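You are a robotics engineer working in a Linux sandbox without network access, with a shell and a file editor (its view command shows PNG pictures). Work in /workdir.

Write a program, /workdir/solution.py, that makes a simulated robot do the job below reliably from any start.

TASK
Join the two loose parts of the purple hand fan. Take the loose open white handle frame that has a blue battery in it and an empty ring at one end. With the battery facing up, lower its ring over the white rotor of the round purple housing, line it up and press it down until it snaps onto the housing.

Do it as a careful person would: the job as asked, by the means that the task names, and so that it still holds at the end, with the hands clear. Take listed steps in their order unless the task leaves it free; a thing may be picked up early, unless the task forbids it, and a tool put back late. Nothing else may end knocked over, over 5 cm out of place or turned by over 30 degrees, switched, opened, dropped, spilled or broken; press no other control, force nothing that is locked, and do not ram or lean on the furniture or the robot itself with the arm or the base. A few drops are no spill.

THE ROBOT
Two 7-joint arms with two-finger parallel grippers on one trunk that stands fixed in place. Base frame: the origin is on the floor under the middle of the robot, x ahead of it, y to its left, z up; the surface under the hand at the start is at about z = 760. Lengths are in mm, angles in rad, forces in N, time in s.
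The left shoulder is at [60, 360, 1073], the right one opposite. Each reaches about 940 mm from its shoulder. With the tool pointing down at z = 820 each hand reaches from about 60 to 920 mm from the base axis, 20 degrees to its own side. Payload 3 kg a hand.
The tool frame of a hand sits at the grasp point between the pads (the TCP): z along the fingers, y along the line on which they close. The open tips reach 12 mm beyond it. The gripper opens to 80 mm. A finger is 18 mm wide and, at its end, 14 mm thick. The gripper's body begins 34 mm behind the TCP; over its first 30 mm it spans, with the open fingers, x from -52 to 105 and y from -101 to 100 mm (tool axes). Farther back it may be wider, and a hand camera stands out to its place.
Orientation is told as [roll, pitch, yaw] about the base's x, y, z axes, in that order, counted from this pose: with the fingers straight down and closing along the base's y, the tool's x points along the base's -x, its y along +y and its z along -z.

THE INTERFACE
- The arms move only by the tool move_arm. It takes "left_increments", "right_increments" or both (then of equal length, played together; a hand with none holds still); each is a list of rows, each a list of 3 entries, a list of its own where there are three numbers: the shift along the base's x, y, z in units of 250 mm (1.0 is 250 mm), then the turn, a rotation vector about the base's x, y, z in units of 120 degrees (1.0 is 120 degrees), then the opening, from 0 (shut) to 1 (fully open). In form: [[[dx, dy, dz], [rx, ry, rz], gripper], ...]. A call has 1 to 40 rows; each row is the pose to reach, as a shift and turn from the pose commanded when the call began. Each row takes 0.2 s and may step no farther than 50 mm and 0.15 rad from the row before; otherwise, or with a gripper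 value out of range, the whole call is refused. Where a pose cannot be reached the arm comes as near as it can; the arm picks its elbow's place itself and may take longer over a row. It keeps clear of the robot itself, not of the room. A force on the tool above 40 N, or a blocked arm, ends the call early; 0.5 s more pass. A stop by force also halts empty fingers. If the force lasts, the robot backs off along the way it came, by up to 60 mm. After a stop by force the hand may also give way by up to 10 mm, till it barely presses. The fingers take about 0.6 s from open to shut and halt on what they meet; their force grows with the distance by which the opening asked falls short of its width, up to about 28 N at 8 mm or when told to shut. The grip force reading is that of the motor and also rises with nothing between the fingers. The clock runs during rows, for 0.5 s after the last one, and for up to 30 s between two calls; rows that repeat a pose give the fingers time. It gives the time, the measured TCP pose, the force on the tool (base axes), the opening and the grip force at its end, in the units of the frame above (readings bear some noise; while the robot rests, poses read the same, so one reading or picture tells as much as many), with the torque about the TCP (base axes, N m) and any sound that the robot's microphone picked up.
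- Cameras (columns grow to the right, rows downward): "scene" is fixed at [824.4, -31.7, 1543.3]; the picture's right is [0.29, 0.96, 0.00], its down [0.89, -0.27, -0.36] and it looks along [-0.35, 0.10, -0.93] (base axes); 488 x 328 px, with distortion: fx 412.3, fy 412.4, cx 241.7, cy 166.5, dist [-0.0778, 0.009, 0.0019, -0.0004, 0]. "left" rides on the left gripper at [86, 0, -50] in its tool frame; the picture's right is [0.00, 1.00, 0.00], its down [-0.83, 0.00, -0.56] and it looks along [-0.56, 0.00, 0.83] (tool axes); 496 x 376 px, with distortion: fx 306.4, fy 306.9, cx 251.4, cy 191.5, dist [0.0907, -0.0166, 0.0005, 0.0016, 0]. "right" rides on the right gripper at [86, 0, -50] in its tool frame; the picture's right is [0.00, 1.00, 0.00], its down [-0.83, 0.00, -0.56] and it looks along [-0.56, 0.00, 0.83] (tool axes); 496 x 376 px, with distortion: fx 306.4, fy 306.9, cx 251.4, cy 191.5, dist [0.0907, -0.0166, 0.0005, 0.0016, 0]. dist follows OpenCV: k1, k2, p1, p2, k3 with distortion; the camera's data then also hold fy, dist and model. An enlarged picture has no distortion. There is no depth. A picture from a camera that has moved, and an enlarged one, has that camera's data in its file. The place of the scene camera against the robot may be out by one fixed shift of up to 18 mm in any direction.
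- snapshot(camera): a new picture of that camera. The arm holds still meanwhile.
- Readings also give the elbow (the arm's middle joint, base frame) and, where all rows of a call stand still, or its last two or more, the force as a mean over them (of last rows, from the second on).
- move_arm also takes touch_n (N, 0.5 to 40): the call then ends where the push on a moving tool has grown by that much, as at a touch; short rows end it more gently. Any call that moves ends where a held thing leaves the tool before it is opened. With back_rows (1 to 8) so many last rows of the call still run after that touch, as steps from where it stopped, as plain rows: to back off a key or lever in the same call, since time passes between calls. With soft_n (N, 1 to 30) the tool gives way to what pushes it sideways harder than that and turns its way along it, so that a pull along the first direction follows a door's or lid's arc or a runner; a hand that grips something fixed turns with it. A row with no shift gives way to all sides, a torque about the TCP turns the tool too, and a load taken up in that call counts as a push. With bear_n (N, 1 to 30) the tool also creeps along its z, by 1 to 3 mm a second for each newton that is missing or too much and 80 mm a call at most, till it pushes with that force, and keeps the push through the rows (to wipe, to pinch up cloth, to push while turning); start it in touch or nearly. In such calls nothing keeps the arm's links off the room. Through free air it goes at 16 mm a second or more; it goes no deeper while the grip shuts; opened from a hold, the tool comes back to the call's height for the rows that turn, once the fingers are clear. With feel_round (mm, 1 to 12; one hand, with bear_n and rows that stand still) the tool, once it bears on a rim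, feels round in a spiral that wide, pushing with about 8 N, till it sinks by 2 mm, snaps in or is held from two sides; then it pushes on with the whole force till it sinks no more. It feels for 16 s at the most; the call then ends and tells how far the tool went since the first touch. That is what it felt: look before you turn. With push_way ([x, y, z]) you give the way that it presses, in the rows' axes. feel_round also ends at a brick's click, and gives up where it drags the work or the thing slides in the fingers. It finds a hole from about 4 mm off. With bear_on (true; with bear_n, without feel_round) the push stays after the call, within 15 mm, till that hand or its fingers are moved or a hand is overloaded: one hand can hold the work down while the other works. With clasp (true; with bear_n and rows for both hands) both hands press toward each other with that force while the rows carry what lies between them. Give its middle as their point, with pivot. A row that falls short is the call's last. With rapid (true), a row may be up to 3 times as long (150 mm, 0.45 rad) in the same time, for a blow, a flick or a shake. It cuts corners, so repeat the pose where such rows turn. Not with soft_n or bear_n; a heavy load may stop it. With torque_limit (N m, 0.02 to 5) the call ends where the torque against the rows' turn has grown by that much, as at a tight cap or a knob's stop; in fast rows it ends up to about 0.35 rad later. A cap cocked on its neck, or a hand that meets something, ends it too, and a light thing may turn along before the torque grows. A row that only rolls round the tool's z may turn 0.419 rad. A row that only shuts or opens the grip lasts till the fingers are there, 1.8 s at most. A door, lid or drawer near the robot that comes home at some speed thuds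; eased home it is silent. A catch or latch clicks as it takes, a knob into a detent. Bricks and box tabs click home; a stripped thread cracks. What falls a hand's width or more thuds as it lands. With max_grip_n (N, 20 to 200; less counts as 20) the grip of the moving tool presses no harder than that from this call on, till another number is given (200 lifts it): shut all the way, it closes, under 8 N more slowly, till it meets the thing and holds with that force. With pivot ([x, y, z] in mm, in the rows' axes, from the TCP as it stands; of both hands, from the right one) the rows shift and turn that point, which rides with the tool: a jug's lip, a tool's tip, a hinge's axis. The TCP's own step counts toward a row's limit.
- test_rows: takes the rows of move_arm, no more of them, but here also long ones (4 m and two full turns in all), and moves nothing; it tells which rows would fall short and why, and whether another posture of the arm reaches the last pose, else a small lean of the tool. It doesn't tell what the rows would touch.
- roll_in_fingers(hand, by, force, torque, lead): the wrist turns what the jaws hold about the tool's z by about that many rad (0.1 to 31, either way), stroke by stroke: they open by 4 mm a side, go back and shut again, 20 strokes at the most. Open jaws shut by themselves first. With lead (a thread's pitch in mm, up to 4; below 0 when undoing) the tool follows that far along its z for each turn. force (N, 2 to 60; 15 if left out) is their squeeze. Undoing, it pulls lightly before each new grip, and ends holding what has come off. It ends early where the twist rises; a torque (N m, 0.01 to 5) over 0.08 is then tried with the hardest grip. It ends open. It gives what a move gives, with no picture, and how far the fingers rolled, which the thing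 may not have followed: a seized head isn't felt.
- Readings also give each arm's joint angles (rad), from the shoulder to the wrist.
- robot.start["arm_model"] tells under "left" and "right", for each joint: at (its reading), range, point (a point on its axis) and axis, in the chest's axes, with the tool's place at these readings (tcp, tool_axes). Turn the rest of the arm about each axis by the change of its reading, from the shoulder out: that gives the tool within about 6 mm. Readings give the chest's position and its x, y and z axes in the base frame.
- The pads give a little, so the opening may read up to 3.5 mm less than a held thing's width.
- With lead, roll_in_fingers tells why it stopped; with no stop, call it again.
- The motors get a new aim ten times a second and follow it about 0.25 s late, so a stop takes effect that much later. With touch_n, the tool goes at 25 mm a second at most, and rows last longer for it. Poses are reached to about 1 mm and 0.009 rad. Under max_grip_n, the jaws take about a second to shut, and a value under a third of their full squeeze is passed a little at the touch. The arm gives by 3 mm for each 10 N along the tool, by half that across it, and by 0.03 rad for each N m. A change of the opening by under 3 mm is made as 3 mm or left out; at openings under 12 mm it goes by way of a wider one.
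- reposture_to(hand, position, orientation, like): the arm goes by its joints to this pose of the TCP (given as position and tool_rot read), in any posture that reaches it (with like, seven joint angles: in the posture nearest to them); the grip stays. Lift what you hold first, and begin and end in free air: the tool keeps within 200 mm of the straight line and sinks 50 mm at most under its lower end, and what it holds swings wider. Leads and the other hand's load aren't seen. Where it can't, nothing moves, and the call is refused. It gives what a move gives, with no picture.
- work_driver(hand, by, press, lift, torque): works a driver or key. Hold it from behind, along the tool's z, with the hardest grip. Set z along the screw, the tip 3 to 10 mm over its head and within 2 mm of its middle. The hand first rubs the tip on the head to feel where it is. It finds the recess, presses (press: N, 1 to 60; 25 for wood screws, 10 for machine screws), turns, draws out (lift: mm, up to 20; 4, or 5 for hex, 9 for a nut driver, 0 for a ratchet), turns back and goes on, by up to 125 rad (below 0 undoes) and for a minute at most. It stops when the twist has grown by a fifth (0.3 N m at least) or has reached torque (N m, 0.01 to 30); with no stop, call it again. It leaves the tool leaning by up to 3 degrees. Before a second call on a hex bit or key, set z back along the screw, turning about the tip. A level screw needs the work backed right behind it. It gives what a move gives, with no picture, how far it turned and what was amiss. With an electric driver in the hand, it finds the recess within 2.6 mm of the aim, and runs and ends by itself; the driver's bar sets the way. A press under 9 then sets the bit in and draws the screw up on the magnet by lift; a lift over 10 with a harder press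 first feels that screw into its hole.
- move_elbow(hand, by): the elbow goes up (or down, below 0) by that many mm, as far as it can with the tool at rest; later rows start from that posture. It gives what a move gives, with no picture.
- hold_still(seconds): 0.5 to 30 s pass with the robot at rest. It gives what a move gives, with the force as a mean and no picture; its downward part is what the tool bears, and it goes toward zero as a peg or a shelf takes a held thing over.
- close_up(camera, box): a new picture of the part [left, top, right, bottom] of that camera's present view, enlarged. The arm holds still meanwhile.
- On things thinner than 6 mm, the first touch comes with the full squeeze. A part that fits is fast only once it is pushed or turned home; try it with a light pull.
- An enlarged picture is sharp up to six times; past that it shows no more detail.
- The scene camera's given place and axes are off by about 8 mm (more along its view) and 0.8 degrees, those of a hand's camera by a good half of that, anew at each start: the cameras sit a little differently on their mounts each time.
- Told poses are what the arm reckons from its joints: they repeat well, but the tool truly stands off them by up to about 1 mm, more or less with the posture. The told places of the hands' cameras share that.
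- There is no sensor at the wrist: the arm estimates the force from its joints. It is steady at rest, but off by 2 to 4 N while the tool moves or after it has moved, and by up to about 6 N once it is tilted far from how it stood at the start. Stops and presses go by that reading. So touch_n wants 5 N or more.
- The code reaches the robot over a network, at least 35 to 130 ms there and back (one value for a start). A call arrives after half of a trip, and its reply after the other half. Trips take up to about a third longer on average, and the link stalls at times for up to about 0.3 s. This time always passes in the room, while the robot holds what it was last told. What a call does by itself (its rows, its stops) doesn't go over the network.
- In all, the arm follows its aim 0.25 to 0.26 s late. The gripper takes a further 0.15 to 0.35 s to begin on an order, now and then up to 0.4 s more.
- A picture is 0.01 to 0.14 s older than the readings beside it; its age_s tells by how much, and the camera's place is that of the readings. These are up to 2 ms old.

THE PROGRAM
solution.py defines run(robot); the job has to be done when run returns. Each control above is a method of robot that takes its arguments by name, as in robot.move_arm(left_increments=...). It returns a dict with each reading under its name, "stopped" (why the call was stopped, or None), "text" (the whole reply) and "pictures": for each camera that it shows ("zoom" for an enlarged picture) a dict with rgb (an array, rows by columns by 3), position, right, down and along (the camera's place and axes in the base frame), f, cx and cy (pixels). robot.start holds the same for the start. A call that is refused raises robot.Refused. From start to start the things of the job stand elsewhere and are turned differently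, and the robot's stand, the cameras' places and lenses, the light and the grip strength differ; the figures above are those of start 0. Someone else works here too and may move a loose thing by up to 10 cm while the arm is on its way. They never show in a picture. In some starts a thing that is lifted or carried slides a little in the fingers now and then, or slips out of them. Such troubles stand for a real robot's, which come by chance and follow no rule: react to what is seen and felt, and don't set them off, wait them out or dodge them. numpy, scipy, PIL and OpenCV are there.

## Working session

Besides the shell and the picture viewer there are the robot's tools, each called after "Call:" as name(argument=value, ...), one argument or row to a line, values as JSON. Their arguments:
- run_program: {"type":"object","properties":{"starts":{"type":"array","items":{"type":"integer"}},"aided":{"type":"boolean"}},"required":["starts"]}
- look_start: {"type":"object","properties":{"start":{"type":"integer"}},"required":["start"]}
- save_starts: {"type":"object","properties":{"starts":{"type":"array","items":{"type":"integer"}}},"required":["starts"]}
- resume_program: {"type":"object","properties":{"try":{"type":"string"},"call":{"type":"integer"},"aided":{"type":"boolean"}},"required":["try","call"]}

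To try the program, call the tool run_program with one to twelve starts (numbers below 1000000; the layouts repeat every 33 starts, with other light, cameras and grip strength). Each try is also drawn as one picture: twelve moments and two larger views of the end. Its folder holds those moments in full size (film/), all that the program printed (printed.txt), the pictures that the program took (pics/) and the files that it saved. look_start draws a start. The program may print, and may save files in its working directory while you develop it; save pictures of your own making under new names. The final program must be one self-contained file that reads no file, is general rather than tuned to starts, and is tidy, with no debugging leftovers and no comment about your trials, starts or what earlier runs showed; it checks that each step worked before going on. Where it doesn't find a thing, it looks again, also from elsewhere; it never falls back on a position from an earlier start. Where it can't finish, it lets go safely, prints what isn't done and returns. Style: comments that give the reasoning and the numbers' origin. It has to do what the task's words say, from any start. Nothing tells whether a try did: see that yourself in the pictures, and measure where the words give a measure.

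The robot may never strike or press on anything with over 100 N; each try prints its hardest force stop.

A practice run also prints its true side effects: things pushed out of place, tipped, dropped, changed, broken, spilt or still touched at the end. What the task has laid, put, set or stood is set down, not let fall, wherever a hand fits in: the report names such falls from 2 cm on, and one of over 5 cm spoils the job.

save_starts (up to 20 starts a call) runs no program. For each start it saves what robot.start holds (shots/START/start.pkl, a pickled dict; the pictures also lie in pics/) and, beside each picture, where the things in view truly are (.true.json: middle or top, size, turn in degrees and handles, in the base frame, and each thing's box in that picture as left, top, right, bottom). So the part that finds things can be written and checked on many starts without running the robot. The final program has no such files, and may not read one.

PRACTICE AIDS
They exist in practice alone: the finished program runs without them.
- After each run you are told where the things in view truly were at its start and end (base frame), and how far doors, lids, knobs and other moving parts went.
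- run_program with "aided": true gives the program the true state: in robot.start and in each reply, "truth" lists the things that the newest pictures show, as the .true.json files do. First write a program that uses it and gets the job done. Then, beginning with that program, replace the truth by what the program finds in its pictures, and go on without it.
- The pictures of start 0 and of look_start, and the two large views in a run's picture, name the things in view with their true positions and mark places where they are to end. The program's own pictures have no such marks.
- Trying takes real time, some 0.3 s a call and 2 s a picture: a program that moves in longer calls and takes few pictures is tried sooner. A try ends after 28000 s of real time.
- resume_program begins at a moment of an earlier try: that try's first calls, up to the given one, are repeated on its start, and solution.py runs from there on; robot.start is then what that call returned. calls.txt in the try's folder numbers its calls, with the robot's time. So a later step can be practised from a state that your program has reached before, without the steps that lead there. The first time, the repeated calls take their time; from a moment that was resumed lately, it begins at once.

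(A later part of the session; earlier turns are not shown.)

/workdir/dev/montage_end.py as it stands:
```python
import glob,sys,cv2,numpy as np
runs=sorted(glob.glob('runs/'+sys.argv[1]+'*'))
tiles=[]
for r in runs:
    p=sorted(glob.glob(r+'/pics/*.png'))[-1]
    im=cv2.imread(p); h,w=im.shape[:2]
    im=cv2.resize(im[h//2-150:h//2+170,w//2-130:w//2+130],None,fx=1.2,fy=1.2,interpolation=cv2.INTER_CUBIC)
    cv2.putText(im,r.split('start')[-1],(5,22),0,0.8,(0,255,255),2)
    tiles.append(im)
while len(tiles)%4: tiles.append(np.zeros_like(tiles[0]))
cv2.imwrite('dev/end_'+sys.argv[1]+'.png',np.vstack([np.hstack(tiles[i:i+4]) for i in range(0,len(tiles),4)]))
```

```bash
cd /workdir && cat dev/src/p7_job.py
```

```text
# ----------------------------------------------------------------------------------- the job

Survey = namedtuple("Survey", "middle views")
RING_MIDDLE = np.array([0, 0, RING_FOOT])
ATTEMPTS = 20


def rubbing(stance, width):
    """A level spiral out from the stance, and back."""
    return [stance._replace(p=stance.p + width * k * way(13 * k)) for k in np.linspace(0.35, 1, 14)] + [stance]


class Job:
    def __init__(self, robot):
        self.robot = robot
        self.arms = [Arm(robot, "left"), Arm(robot, "right")]
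        self.mounts = Mounts()
        self.surveys, self.map, self.plan = [], None, None
        self.housing = self.frame = None      # where they were last seen
        self.taken_from = None                # where the frame last lay well
        self.home = None                      # the housing before this program moved it
        self.doubt = 0                        # how far the housing may be from there
        self.hold = None                      # how the frame is or was last held
        self.in_hand = None                   # while it is held: its pose in that tool's axes
        self.tips = [0.]                      # and by how much it may have tipped from that pose
        self.ring_is_on = False               # whether the ring has come down onto the housing
        self.astray = False                   # whether the frame may have fallen and lie anyhow
        self.misses = 0                       # how often in a row it could not be picked up
        self.parked = set()

    @property
    def table(self):
        return self.mounts.table

    @property
    def snapped(self):
        return any(arm.heard_snap for arm in self.arms)

    def carried(self):
        return chain(self.hold.arm.tool, self.in_hand)

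    def load(self, sag=0.):
        """The undersides of the hand and the held frame, in the tool's axes; its heavy end may sag."""
        frame = place(self.in_hand, FOOTPRINT)
        tips = [*self.tips, sag * np.sign(self.hold.at - BALANCE_AT)]
        return np.concatenate([hand_points(2 * WALL_OUT)] + [frame @ turn("y", tip) for tip in tips])

    def planner(self):
        return Planner(self.arms, self.map, self.housing, self.frame)

    # ---- moving

    def park(self, arm):
        if arm not in self.parked:
            angle = RAD(20) * np.sign(arm.shoulder[1])
            rest = Stance(arm.shoulder * [1, 1, 0] + 550 * way(angle) + (self.table + 270) * UP, angle, 0.)
            if arm.move(*arm.route(arm.unwound(rest), self.table + 200), opening=80.) or arm.is_twisted():
                arm.reposture(rest)
            self.parked.add(arm)

    def go(self, arm, stance, opening=80., sequel=None):
        """Take an empty hand to the stance, over everything on the table."""
        self.park(self.arms[arm is self.arms[0]])
        self.parked.discard(arm)
        arm.travel(arm.unwound(stance, sequel), self.table + TALLEST + 40, opening=opening)

    def step(self, arm, *stances, **options):
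        stop = arm.move(*stances, **options)
        if stop:
            raise Trouble(f"the {arm.side} arm was stopped: {stop}")

    def set_fingers(self, arm, opening):
        arm.play([arm.aim] * 5, opening)

    # ---- looking

    def bare_picture(self, arm):
        return self.mounts.correct(View(self.robot.snapshot(camera=arm.side)["pictures"][arm.side], arm.side))

    def picture(self, arm):
        view = self.bare_picture(arm)
        view.hide_fingers(arm.tool, arm.read("finger_gap"))
        return view

    def close_up(self, arm, point, size):
        """An enlarged picture that reaches about size mm to each side of the point."""
        whole = View(self.robot.start["pictures"][arm.side], arm.side)
        whole.told = chain(arm.tool, Pose(CAMERA_AT, CAMERA_AXES))
        limits = np.array(whole.clear.shape[::-1])
        half = np.minimum(size * pixels_per_mm(self.mounts.correct(whole), point) / limits[1], 0.5) * limits
        middle = np.clip(whole.project(point), half, limits - half)
        box = [int(v) for v in np.r_[middle - half, middle + half]]
        view = View(self.robot.close_up(camera=arm.side, box=box)["pictures"]["zoom"], arm.side)
        self.mounts.correct(view).hide_fingers(arm.tool, arm.read("finger_gap"))
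        return view

    def look_through_ring(self):
        """Measure how the frame sits in the fingers; returns the view with the frame masked."""
        arm = self.hold.arm
        view = self.bare_picture(arm)               # the ring is in front of the fingers
        fit = fit_held_frame(view, self.carried())
        if fit is None:
            self.tips = RAD([-45, -20, 0, 20, 45])      # tipped any farther, it meets the gripper
            raise Trouble("the ring is not where the hand should hold it")
        self.in_hand = chain(inverse(arm.tool), fit.pose)
        view.hide_frame(fit.pose)
        view.hide_fingers(arm.tool, arm.read("finger_gap"))
        return view

    def viewpoint(self, arms, point, distance, pitches, other_yaw=None):
        """The easiest (arm, stance) that looks at the point; if it can, well apart from other_yaw."""
        options = []
        for arm in arms:
            for angle in RAD(np.arange(0, 360, 15)):
                for k, pitch in enumerate(pitches):
                    stance = arm.unwound(looking_at(point, distance, angle, pitch))
                    cost = 3 * k + 0.3 * abs(stance.yaw - arm.aim.yaw) + np.linalg.norm(point - arm.shoulder) / 100
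                    if other_yaw is not None:
                        cost += 15 * max(RAD(75) - abs(wrap(angle - other_yaw)), 0)
                    options.append((cost + 2 * arm.strain(stance), arm, stance))
        cost, arm, stance = min(options, key=lambda option: option[0])
        if not np.isfinite(cost):
            raise OutOfSight("no hand can look there")
        return arm, stance

    def survey(self, spot, reuse=90):
        """Three pictures from 400 mm above the spot, 60 mm apart, unless some near it are at hand."""
        spot = np.r_[spot[:2], self.table]
        for survey in self.surveys:
            if np.linalg.norm(survey.middle - spot) < reuse:
                return survey
        arm, stance = self.viewpoint(self.arms, spot, 400, [CAMERA_SLANT, RAD(20)])
        self.go(arm, stance)
        views = [self.picture(arm)]
        for side in (1, -1):
            self.step(arm, stance._replace(p=stance.p - 60 * way(arm.azimuth(stance.p) + side * np.pi / 4)))
            views.append(self.picture(arm))
        self.surveys.append(Survey(spot, views))
        return self.surveys[-1]

    def spots(self, last, guesser, offset):
        """Where to look for a part: where it was, where the scene camera has it, then all over."""
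        if last is not None:
            yield place(last, offset)
        for fresh in (False, True):
            if fresh:
                for arm in self.arms:
                    self.park(arm)
            scene = (self.robot.snapshot(camera="scene") if fresh else self.robot.start)["pictures"]["scene"]
            for _, guess in guesser(View(scene), (650, 0), (400, 800), self.table)[:2]:
                yield place(guess, offset)
        for y in (-150, 150, -450, 450):
            for x in (780, 550):
                yield np.array([x, y, self.table])

    def guesses(self, last, guesser, offset, least):
        """Likely poses of a part, from the hand cameras' surveys of one spot after another."""
        tried = []
        for spot in self.spots(last, guesser, offset):
            try:
                survey = self.survey(spot)
            except OutOfSight:
                continue
            if not any(survey is other for other in tried):
                tried.append(survey)
                view = self.mounts.correct(survey.views[0])
                found = guesser(view, survey.middle, 240, self.table)
                yield from (guess for score, guess in found[:2] if score > least)

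    def inspect_housing(self, guess, arms):
        """From straight above, where the notch shows, and then from another side."""
        point = guess.p + RIM_Z * UP
        arm, stance = self.viewpoint(arms, point, 165, [CAMERA_SLANT, RAD(24)])
        self.go(arm, stance)
        first = self.close_up(arm, point, 55)
        fit = fit_housing(first, guess, self.mounts.margin(arm.side) + 2, from_above=True)
        if fit is None:
            return None
        self.go(*self.viewpoint([arm], point, 165, [RAD(10), RAD(22), CAMERA_SLANT], stance.yaw))
        second = self.close_up(arm, point, 55)
        again = fit_housing(second, fit.pose, self.mounts.margin(arm.side))
        return again and self.mounts.learn([first, second], [fit.pose, again.pose], RIM_Z)

    def find_housing(self):
        last = self.housing
        for guess in self.guesses(last, housing_guesses, [0, 0, 0], 0.1):
            found = self.inspect_housing(guess, self.arms)
            if found:
                if last is None or not close_to(last, found, 12):
                    self.home = found
                self.doubt = 0
                return found
        raise DeadEnd("the purple housing was not found")

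    def find_frame(self):
        # In full view the frame scores about 0.5, other round things under 0.2.
        for guess in self.guesses(self.frame, frame_guesses, [50, 0, 0], 0.2):
            return guess
        self.astray = self.frame is not None
        raise DeadEnd("the frame was not found lying with its battery up")

    def draw_map(self):
        surveys = [[self.mounts.correct(view) for view in survey.views] for survey in self.surveys]
        self.map = TableMap(surveys, self.table, self.housing, self.frame)

    def look_round(self):
        self.surveys = []
        self.housing = self.find_housing()
        self.frame = self.taken_from = self.find_frame()
        # Each part needs the map all round it.
        for point in (self.housing.p, place(self.frame, [50, 0, 0])):
            with suppress(OutOfSight):
                self.survey(point)
        self.draw_map()
        # Whatever the map does not show counts as tall, and the hand needs 150 mm round the housing.
        distances = np.linalg.norm(self.map.unknown - self.housing.p, axis=1)
        if (distances < 150).any():
            with suppress(OutOfSight):
                self.survey(self.map.unknown[distances.argmin()], reuse=0)
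            self.draw_map()

    # ---- acting

    def shift_housing(self, shift):
        """Make room for the handle, hardly lifting, so that the cooling plate stays flat."""
        arm = shift.arm
        if not self.mounts.knows(arm.side) and not self.inspect_housing(self.housing, [arm]):
            raise Trouble("the housing has been moved")
        self.go(arm, shift.grip._replace(p=shift.grip.p + 75 * UP + 20 * way(shift.grip.yaw)), WIDE, shift.grip)
        fit = fit_housing(self.picture(arm), self.housing, 4)
        if fit is None:
            raise Trouble("the housing has been moved")
        slip = (fit.pose.p - self.housing.p) * [1, 1, 0]
        turns = arm.aim.yaw - shift.grip.yaw
        path = [Stance(s.p + slip, s.yaw + turns, s.pitch) for s in shift.path]
        self.step(arm, path[0].raised(36))
        self.step(arm, path[0], stride=6, touch_n=10)
        self.set_fingers(arm, 0.)
        try:
            if abs(arm.read("finger_gap") - 2 * RIM_OUT) > 4:
                raise Trouble("the fingers did not close on the housing")
            self.step(arm, *[s.raised(3) for s in path], path[-1], stride=4, touch_n=15)
        finally:
            self.set_fingers(arm, WIDE)
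            swing = turn("z", arm.aim.yaw - path[0].yaw)
            self.housing = Pose(np.r_[arm.tool.p[:2], self.table], swing @ self.housing.R)
        self.step(arm, arm.aim.raised(40), stride=10)
        found = self.inspect_housing(self.housing, [arm])
        if found is None:
            raise Trouble("the housing is not where it was put")
        self.housing = found

    def pick_frame(self, hold):
        arm = hold.arm
        views, poses = [], []
        grip = holding(self.frame, hold)
        self.misses += 1
        if not self.mounts.knows(arm.side):
            self.go(*self.viewpoint([arm], place(self.frame, [40, 0, RING_Z]), 200,
                                    [CAMERA_SLANT, RAD(20), RAD(5)], grip.yaw))
            views.append(self.picture(arm))
        # From here, and leaning a little more, the whole ring is in view.
        above = holding(self.frame, Hold(arm, min(hold.lean + RAD(12), LEANS.max()), GRIP_AT)).raised(75)
        self.go(arm, arm.within_reach(above), sequel=grip)
        views.append(self.picture(arm))
        for view in views:
            fit = fit_frame(view, self.frame, self.mounts.margin(arm.side), 0)
            if fit is None:
                self.astray = True
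                raise Trouble("the frame has been moved")
            poses.append(fit.pose)
        self.frame = self.taken_from = self.mounts.learn(views, poses, RING_Z)
        self.take_frame(hold)
        self.misses = 0

    def take_frame(self, hold):
        arm = hold.arm
        grip = arm.facing(holding(self.frame, hold))
        self.step(arm, grip.raised(70), opening=NARROW)
        self.step(arm, grip.raised(25))
        if arm.move(grip, stride=6, touch_n=8) or arm.read("ft_force")[2] > 4:
            if arm.tool.p[2] > grip.p[2] + 3:
                raise Trouble("a finger came down on something")
            self.step(arm, arm.aim.raised(2.5))       # the jaws must not scrape over the table
        self.set_fingers(arm, 0.)
        if abs(arm.read("finger_gap") - 2 * WALL_OUT) > 2.5:
            self.set_fingers(arm, NARROW)
            self.astray = True
            raise Trouble("the fingers did not close on the frame")
        self.hold, self.in_hand, self.tips = hold, chain(inverse(arm.tool), self.frame), [0.]

    def aim_for(self, goal):
        """The stance that brings the held frame to the goal, making up for the arm's present lag."""
        arm, now = self.hold.arm, self.carried()
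        aim = Stance(arm.aim.p, arm.aim.yaw + wrap(heading(goal) - heading(now)),
                     arm.aim.pitch + pitch_of(goal) - pitch_of(now))
        ring = place(self.in_hand, RING_MIDDLE)
        wanted = place(arm.aim.pose, ring) + place(goal, RING_MIDDLE) - place(now, RING_MIDDLE)
        return aim._replace(p=wanted - aim.pose.R @ ring)

    def carry(self, goal):
        """Take the frame to a stance, as low as its way allows, so that a slip does no harm."""
        arm = self.hold.arm
        goal = arm.unwound(goal)
        start, *route = self.planner().route(arm, goal, self.in_hand)
        route = [start] + [arm.within_reach(s) for s in route]
        # It keeps 7 mm over what the map shows, even if it slides in the fingers on the way,
        # and as much over things too flat for the map and over a housing that has been lost.
        level, sagging = (np.array([place(s.pose, self.load(sag)) for s in route]) for sag in (0., RAD(22)))
        unseen = self.table + (ROTOR_Z if self.doubt else LOWEST)
        lifts = 7 + np.maximum(self.map.obstacles(8, housing=self.housing)(sagging), unseen - level[..., 2].min(1))
        route = [s.raised(mm) for s, mm in zip(route, ndimage.maximum_filter1d(lifts, 3))]
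        self.step(arm, *route, goal, stride=18)

    def let_go(self):
        arm = self.hold.arm
        self.frame, self.in_hand = self.carried(), None
        self.set_fingers(arm, NARROW)
        self.step(arm, arm.aim.raised(35), stride=8)

    def put_frame_down(self, spot):
        """A frame that has tipped in the fingers is levelled again by the table."""
        arm = self.hold.arm
        down = holding(spot, self.hold)
        self.carry(down.raised(self.table + 14 - place(down.pose, self.load())[:, 2].min()))
        arm.move(arm.facing(down).raised(-1), stride=3, touch_n=12)
        self.let_go()
        self.frame = spot

    def ring_to(self, height):
        """The stance that has the ring level at this height over the housing."""
        arm = self.hold.arm
        stance = self.aim_for(lifted(self.housing, height))
        if not LEANS.min() - RAD(4) < stance.pitch < LEANS.max() + RAD(4) or not arm.reaches(stance):
            raise Trouble("the frame has tipped too far in the fingers")
        return stance

    def see_housing(self, view):
        fit = fit_housing(view, self.housing, 2) or fit_housing(view, self.housing, 7)
        if fit:
            self.housing = standing(fit.pose, self.table)
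        return bool(fit)

    def line_up(self):
        """Ring and housing are measured in one picture, so the camera's own errors cancel."""
        arm = self.hold.arm
        if not self.see_housing(self.look_through_ring()):
            # The ring may hide the rim: go to where the rim shows through it.
            ring = place(self.carried(), RING_MIDDLE)
            sight = ring - place(arm.tool, CAMERA_AT)
            wanted = self.housing.p + RIM_Z * UP + sight * (HOVER_Z + RING_Z - RIM_Z) / sight[2]
            self.step(arm, arm.aim._replace(p=arm.aim.p + wanted - ring), stride=15)
            if not self.see_housing(self.look_through_ring()):
                self.doubt = 100
                raise Trouble("the housing has been moved")
        for _ in range(4):
            off = chain(inverse(self.housing), self.carried())
            if np.hypot(*off.p[:2]) < 1.5 and abs(heading(off)) < RAD(1.5) and abs(pitch_of(off)) < RAD(2):
                return
            self.step(arm, self.ring_to(HOVER_Z), stride=15)
            self.see_housing(self.look_through_ring())
        raise Trouble("the ring does not stay over the housing")

    def lower_ring(self):
        """Down over the rotor, to just above the rim."""
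        arm = self.hold.arm
        self.line_up()
        if self.map.obstacles(2)(place(self.ring_to(SEAT_Z).pose, hand_points(NARROW))) > 0:
            raise Trouble("held like this, the frame leaves the hand no room")
        for height in (HOVER_Z - 6, SEAT_Z + 14, SEAT_Z + 9, SEAT_Z + 6):
            self.step(arm, self.ring_to(height), stride=5, touch_n=8)

    def seat_ring(self):
        """The fit is closer than the arm's aim, so the ring is rubbed round till it drops in."""
        arm = self.hold.arm
        self.ring_is_on = True
        for width in (0, 2.2, 3):
            # Aiming 1 mm too low makes the arm push with 5 to 10 N; more would tip the frame.
            if arm.move(self.ring_to(SEAT_Z - 1), stride=1.5, touch_n=18) is None and width:
                self.step(arm, *rubbing(arm.aim, width))
            self.look_through_ring()
            # Lying on the rim, the ring stands 2.5 to 3 mm higher than in its seat.
            if place(self.carried(), [RING_IN, 0, 0])[2] < self.table + SEAT_Z + 1.7:
                break
        self.let_go()

    def see_frame_on_housing(self, arm):
        """Let go, the frame rests on the sill and with its tail on the table, 7 degrees off level."""
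        guess = nudge(lifted(self.housing, SEAT_Z), np.array([0, 0, 0, 0, RAD(7), 0]), np.array([RIM_OUT, 0, 0]))
        point = place(guess, [20, 0, RING_Z])
        stance = looking_at(point, 170, heading(guess), RAD(20))
        if not np.isfinite(arm.strain(stance)):
            _, stance = self.viewpoint([arm], point, 170, [CAMERA_SLANT, RAD(20)])
        up = np.array([SEAT_Z * UP, np.zeros(3)])
        for shift in (3, 7):
            self.go(arm, stance)
            view = self.picture(arm)
            fit = fit_frame(view, guess, shift, RAD(6), past_rotor(view, self.housing, FRAME_EDGES + up) - up)
            if fit:
                self.frame = fit.pose
                self.housing = standing(Pose(place(fit.pose, RING_MIDDLE), fit.pose.R), self.table)
                return
            _, stance = self.viewpoint([arm], point, 170, [CAMERA_SLANT, RAD(20)], stance.yaw)
        raise Trouble("the frame is not seen on the housing")

    def press_ring(self):
        """Press on the ring itself with both fingertips; pushed by its handle, it only tips."""
        self.ring_is_on, self.astray = False, True      # unless it snaps in, it has to be set anew
        arm = self.plan.press.arm
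        self.see_frame_on_housing(arm)
        stance = pressing(self.housing, self.plan.press)
        self.go(arm, stance.raised(25), NARROW, stance)
        stance = arm.facing(stance)
        self.step(arm, stance.raised(9), stride=8, touch_n=10)
        arm.move(stance.raised(-25), stride=1.5, touch_n=24)      # the catches take at about 18 N
        self.step(arm, stance.raised(30), stride=8)
        if not self.snapped:
            raise Trouble("the ring did not snap in")
        self.see_frame_on_housing(arm)

    def housing_comes_along(self):
        """Lift the frame by 8 mm: the rotor keeps its place in the picture only if it rises too."""
        arm = self.hold.arm
        before = self.picture(arm)
        self.step(arm, arm.aim.raised(8), stride=2)
        after = self.picture(arm)
        rotor = level_grid(self.housing.p, 14, 0.5, self.table + ROTOR_Z - 5)
        lift = after.camera.p - before.camera.p
        (was, stayed, rose), known = zip(before.lay_flat(rotor), after.lay_flat(rotor), after.lay_flat(rotor + lift))
        known = np.all(known, 0)
        return np.abs(rose - was)[known].sum() < np.abs(stayed - was)[known].sum()

    def lay_frame_flat(self, hold, floor_side):
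        """Take a frame that leans on something, or stands on its side, to a bare spot."""
        arm = hold.arm
        grip = holding(self.frame, hold)
        self.go(arm, grip.raised(55), 62., grip)
        arm.move(arm.facing(grip), stride=5, touch_n=8)
        self.set_fingers(arm, 0.)
        self.hold, self.in_hand, self.tips = hold, chain(inverse(arm.tool), self.frame), RAD([-12, 0, 12])
        gap, down = arm.read("finger_gap"), arm.aim
        if not BATTERY_Z - 6 < gap < 2 * WALL_OUT + 8:
            self.let_go()
            raise Trouble("the fingers did not close on the fallen frame")
        if np.linalg.norm(self.frame.p - self.housing.p) < 12:
            if self.housing_comes_along():        # then the ring sticks in it and needs only the press
                self.step(arm, down, stride=2)
                self.ring_is_on = True
                return self.let_go()
            self.step(arm, down.raised(ROTOR_Z), stride=4)
        spot, _ = self.planner().resting_place(self.frame, RIM_OUT + 25, [(0, hold)])
        spot = spot or self.taken_from
        if gap > BATTERY_Z + 5:
            return self.put_frame_down(spot)
        # On its side it is pushed over by its upper wall, and falls 22 mm toward its floor.
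        across = floor_side * spot.R[:, 1]
        self.put_frame_down(Pose(spot.p - 22 * across, spot.R))
        beside = arm.aim.raised(-11)
        self.step(arm, beside, beside._replace(p=beside.p + 46 * across), stride=4, touch_n=10)
        self.frame = spot

    def lies_flat(self, view):
        """Whether the frame lies flat where its battery was seen, its ring at either end."""
        for pose in (self.frame, nudge(self.frame, np.array([0, 0, 0, 0, 0, np.pi]), BATTERY_MIDDLE * way(0))):
            fit = fit_frame(view, pose, self.mounts.margin(view.side), RAD(9))
            if fit:
                self.frame = standing(fit.pose, self.table)
                return fit.pose.R[2, 2] > np.cos(RAD(4)) and fit.pose.p[2] < self.table + SEAT_Z / 2
        return False

    def recover_frame(self):
        """See how a fallen frame lies, until it lies flat or with its ring in the housing."""
        for _ in range(4):
            survey = self.survey(place(self.frame, [BATTERY_MIDDLE, 0, 0]), reuse=0)
            sightings = (frame_by_battery(view, self.frame, 200, self.table) for view in survey.views)
            self.frame, _ = next(filter(None, sightings), (self.frame, 0))
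            hold = self.planner().rescue_hold()
            if hold is None:
                break
            arm = hold.arm
            self.go(*self.viewpoint([arm], place(self.frame, [BATTERY_MIDDLE, 0, BATTERY_Z]), 230, [CAMERA_SLANT]))
            view = self.picture(arm)
            sighting = frame_by_battery(view, self.frame, 70, self.table)
            if sighting is None:
                break
            self.frame, floor_side = sighting
            # After two misses it is laid elsewhere anyway: on the motor's plug it still looks flat.
            if self.lies_flat(view) and self.misses < 2:
                break
            self.misses = 0
            self.lay_frame_flat(hold, floor_side)
            if self.ring_is_on:
                break
        self.astray = False

    def pass_frame_on(self, planner):
        """Lay the frame where a hand that can set it on the housing can take it."""
        seating = planner.seating_holds(self.housing)[:6] or [(0, self.plan.hold)]
        spot, hold = planner.resting_place(self.frame, RIM_OUT + 15, planner.picking_holds()[:6], seating)
        if spot is None:
            raise DeadEnd("the frame cannot be brought into reach of the hand that has to set it")
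        self.pick_frame(hold)
        self.put_frame_down(spot)

    def make_ready(self):
        """Bring both parts to where one hand can join them."""
        for _ in range(5):
            planner = self.planner()
            plan = self.plan = planner.plan(self.home)
            if plan is None:
                raise DeadEnd("there is no room or reach to set the frame on the housing")
            if plan.shift:
                self.shift_housing(plan.shift)
            elif not plan.direct:
                self.pass_frame_on(planner)
            else:
                return
        raise Trouble("the parts do not come to lie as planned")

    def attempt(self):
        if (self.astray or self.misses >= 2) and not self.ring_is_on:
            self.recover_frame()
        if not self.ring_is_on:
            self.look_round()
            self.make_ready()
            self.pick_frame(self.plan.hold)
            self.carry(self.ring_to(HOVER_Z))
            self.lower_ring()
            self.seat_ring()
        self.press_ring()

    def lay_frame_aside(self):
        arm = self.hold.arm
        self.set_fingers(arm, 0.)                     # just after a slip they are still closing
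        if arm.read("finger_gap") < BATTERY_Z - 6:
            self.frame, self.in_hand, self.astray = self.carried(), None, True
        elif self.ring_is_on:
            self.let_go()
        else:
            spot, _ = self.planner().resting_place(self.carried(), RIM_OUT + 15 + self.doubt, [(0, self.hold)])
            self.put_frame_down(spot or self.taken_from)

    def clear_hands(self):
        """Lay down a frame that is still held, and lift both hands off the table's things."""
        for _ in range(3):
            try:
                if self.in_hand:
                    self.lay_frame_aside()
            except Trouble as reason:
                print(f"While laying the frame down: {reason}.")
        if self.in_hand:
            arm = self.hold.arm
            arm.move(arm.aim.raised(self.table - arm.aim.p[2]), stride=3, touch_n=8)
            self.frame, self.in_hand, self.astray = self.carried(), None, True
            self.set_fingers(arm, NARROW)
        for arm in self.arms:
            if arm.aim.p[2] < self.table + TALLEST + 30:
                arm.move(arm.aim.raised(self.table + TALLEST + 40 - arm.aim.p[2]), stride=15)
            if arm.is_twisted():
                self.park(arm)


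def run(robot):
    job = Job(robot)
    troubles = []

    def try_to(step, *arguments):
        try:
            step(*arguments)
        except (Trouble, robot.Refused) as trouble:
            print(f"Trouble: {trouble}.")
            troubles.append(trouble)

    for _ in range(ATTEMPTS):
        try_to(job.attempt)
        try_to(job.clear_hands)
        # A dead end may come from a poor look; only the fourth one is believed.
        if job.snapped or sum(isinstance(trouble, DeadEnd) for trouble in troubles) == 4:
            break
    for arm in job.arms:
        try_to(job.park, arm)
    print("The frame is snapped onto the housing." if job.snapped else
          "Not done: the frame is not snapped onto the housing.")
```

```bash
cd /workdir && python dev/montage_end.py 079 && ls runs | grep 079 && cat runs/079_start255/printed.txt | head -30
```

```text
079_start170
079_start171
079_start254
079_start255
079_start256
079_start257
079_start258
079_start259
079_start260
079_start261
079_start262
079_start263
Trouble: the right arm was stopped: stopped in row 7 (right hand): the held thing left the tool; the commanded pose is now the measured one.
Trouble: the ring did not snap in.
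Trouble: the right arm was stopped: stopped in row 4 (right hand): the held thing left the tool; the commanded pose is now the measured one.
Trouble: the purple housing was not found.
Trouble: the purple housing was not found.
Trouble: the purple housing was not found.
Trouble: the purple housing was not found.
Not done: the frame is not snapped onto the housing.
```

View /workdir/dev/end_079.png

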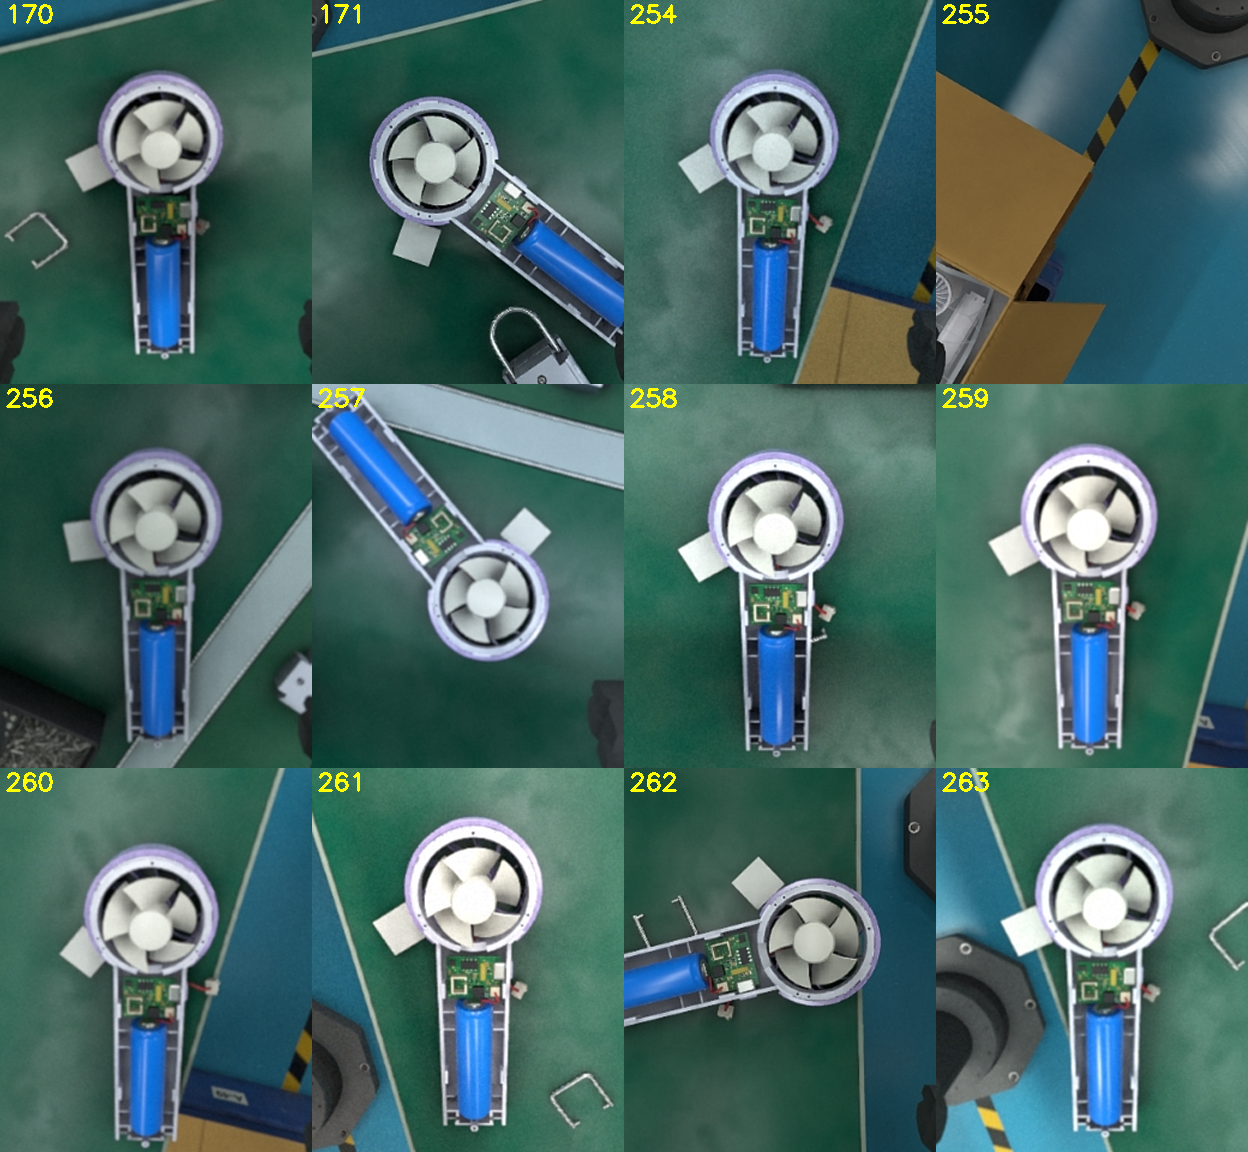

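```bash
cd /workdir; sed -n 85,135p runs/079_start255/calls.txt | cut -c1-200; echo; cat dev/x_resume.py; echo; cat dev/build.sh; echo; cat dev/x_debug.py
```

```text
85 170.1 s move_arm
86 171.3 s move_arm
87 172.2 s move_arm
88 174.2 s move_arm
89 174.2 s snapshot
90 176.0 s move_arm
91 177.7 s move_arm
92 179.5 s move_arm
93 179.6 s snapshot
94 181.7 s move_arm
95 183.1 s move_arm
96 186.7 s move_arm
97 188.3 s move_arm
98 189.6 s move_arm
99 191.7 s move_arm
100 191.8 s snapshot
101 192.9 s move_arm
102 193.0 s snapshot
103 194.1 s move_arm
104 194.2 s snapshot
105 196.2 s move_arm
106 196.2 s snapshot
107 201.6 s move_arm
108 204.6 s move_arm
109 206.7 s move_arm
110 206.8 s snapshot
111 208.3 s move_arm
112 208.4 s snapshot
113 211.1 s move_arm
114 216.9 s move_arm
115 219.6 s move_arm
116 221.6 s move_arm
117 223.3 s move_arm
118 225.8 s move_arm
119 225.8 s snapshot
120 227.8 s move_arm
121 227.8 s snapshot
122 229.1 s move_arm
123 229.2 s snapshot
124 231.6 s move_arm
125 231.7 s snapshot
126 236.6 s move_arm
127 239.5 s move_arm
128 241.7 s move_arm
129 245.1 s move_arm
130 247.8 s move_arm
131 249.8 s move_arm
132 251.5 s move_arm
133 253.9 s move_arm
134 254.8 s move_elbow
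135 254.8 s snapshot

_run2=run
def run(robot):
    robot.start["pictures"]={c:robot.snapshot(camera=c)["pictures"][c] for c in ("scene","left","right")}
    _run2(robot)

#!/bin/bash
# usage: build.sh [extra files]  -> solution.py
cd /workdir; python - "$@" <<'P'
import glob,sys
parts=sorted(glob.glob('dev/src/p[0-9]_*.py'))+sys.argv[1:]
open('solution.py','w').write('\n\n'.join(open(f).read().rstrip('\n')+'\n' for f in parts))
P
python -m py_compile solution.py && wc -l solution.py

# ---- DEBUG wrappers (dev only)
import pickle as _pk, time as _time
np.set_printoptions(precision=2,suppress=True,linewidth=200)
_LOG=[]; _T0=_time.process_time()
def _show(P): return np.r_[P.p,np.degrees(Rotation.from_matrix(P.R).as_euler('xyz'))]
_f=open('log.txt','w')
def _log(*a):
    print(*a,file=_f); _f.flush()
def _pv(v):
    d=dict(v.__dict__); d['rgb']=d['rgb'].astype('u1'); d['clear']=d['clear']>0; d['told']=tuple(d['told']); d['camera']=tuple(d['camera']); return d
def _wrapfit(name):
    g=globals()[name]
    def w(view,guess,*a,**k):
        r=g(view,guess,*a,**k)
        _log('  ',name,'guess',_show(guess),'->',r and (_show(r.pose),round(float(r.share),2),r.count))
        _LOG.append((name,_pv(view),tuple(guess),a,r and (tuple(r.pose),r.share,r.count)))
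        return r
    globals()[name]=w
for _n in ('fit_housing','fit_frame','fit_held_frame'): _wrapfit(_n)
_LAST={}
_fb=frame_by_battery
def frame_by_battery(view,last,half,table):
    r=_fb(view,last,half,table); _log('   battery',r and (_show(r[0]),r[1])); _LOG.append(('battery',_pv(view),tuple(last),(half,table),r and (tuple(r[0]),r[1],0))); return r
def _wrapm(cls,name,post=None):
    g=getattr(cls,name)
    def w(self,*a,**k):
        if not post: _log(name,'t',_LAST.get('t'),'cpu',round(_time.process_time()-_T0))
        r=g(self,*a,**k)
        if post: post(self,r,*a,**k)
        return r
    setattr(cls,name,w)
for _n in ('look_round','survey','inspect_housing','shift_housing','pick_frame','put_frame_down','seat_ring','line_up','let_go','press_ring','clear_hands','carry','pass_frame_on','recover_frame','lay_frame_flat','lower_ring','see_frame_on_housing'): _wrapm(Job,_n)
def _truth(rep):
    return ' '.join(f"{t['name'][:5]}{t['centre']}/{t['yaw']}/{t['tilt']}" for t in rep.get('truth') or [] if t['name'] in ('motor housing',) or (t['name']=='handle frame' and t['centre'][0]<870 and abs(t['centre'][0]-879)>2))
def _cool(rep):
    j=_LAST.get('job')
    if j and j.housing:
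        for t in rep.get('truth') or []:
            if t['name'] in ('cooling plate','motor plug') and np.linalg.norm((np.array(t['centre'])-j.housing.p)[:2])<85:
                v=(t['name'],tuple(t['centre']),t['yaw'],t['tilt'])
                if v!=_LAST.get(t['name']): _LAST[t['name']]=v; _log('   COOLER',v)
def _pplay(self,r,stances,opening,**k):
    _cool(self.reading)
    _LAST['t']=self.reading['time']; j=_LAST.get('job')
    _log('     move',self.side[0],len(stances),stances[-1].p,np.degrees(stances[-1][1:]),'err',self.tool.p-stances[-1].p,'F',self.read('ft_force'),'gap',self.read('finger_gap'),'q3',self.read('joint angles')[2],'q7',self.read('joint angles')[6],r or '',self.reading.get('heard') or '',
         ('ring-h',_show(chain(inverse(j.housing),j.carried()))) if j and j.in_hand and np.linalg.norm((j.carried().p-j.housing.p)[:2])<10 else '',_truth(self.reading))
    if 'feel_round' in k: _log('  FEEL',self.reading['text'][:400])
    if r=='out of reach': _log([l for l in self.reading['text'].split('\n') if 'out of reach' in l])
_wrapm(Arm,'play',_pplay)
_wrapm(Mounts,'learn',lambda s,r,*a:_log('   learn',_show(r),'L',s.offsets['left']*[1,1,1,57,57,57],'R',s.offsets['right']*[1,1,1,57,57,57],'table',round(s.table,2)))
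def _pplan(s,r,home):
    _log('  PLAN',r and (round(float(r.cost),1),r.hold.arm.side,round(np.degrees(r.hold.lean)),r.direct,r.shift and (r.shift.arm.side,r.shift.path[-1].p-r.shift.path[0].p,round(np.degrees(r.shift.path[-1].yaw-r.shift.path[0].yaw)),round(np.degrees(r.shift.grip.pitch)))),'room',s.room_cost(s.housing))
    j=_LAST['job']; _LOG.append(('plan',[[_pv(x) for x in v.views] for v in j.surveys],j.table,tuple(s.housing),s.frame and tuple(s.frame),tuple(home)))
_wrapm(Planner,'plan',_pplan)
_wrapm(Planner,'resting_place',lambda s,r,*a:_log('  REST',r[0] and (_show(r[0]),r[1].arm.side,round(np.degrees(r[1].lean)),r[1].at)))
_wrapm(Job,'housing_comes_along',lambda s,r:_log('  ALONG',r))
_wrapm(Job,'__init__',lambda s,r,*a:_LAST.update(job=s))
_run=run
def run(robot):
    try: _run(robot)
    finally:
        _log('end t',_LAST.get('t'),'cpu',round(_time.process_time()-_T0)); _pk.dump(_LOG,open('log.pkl','wb'))
```

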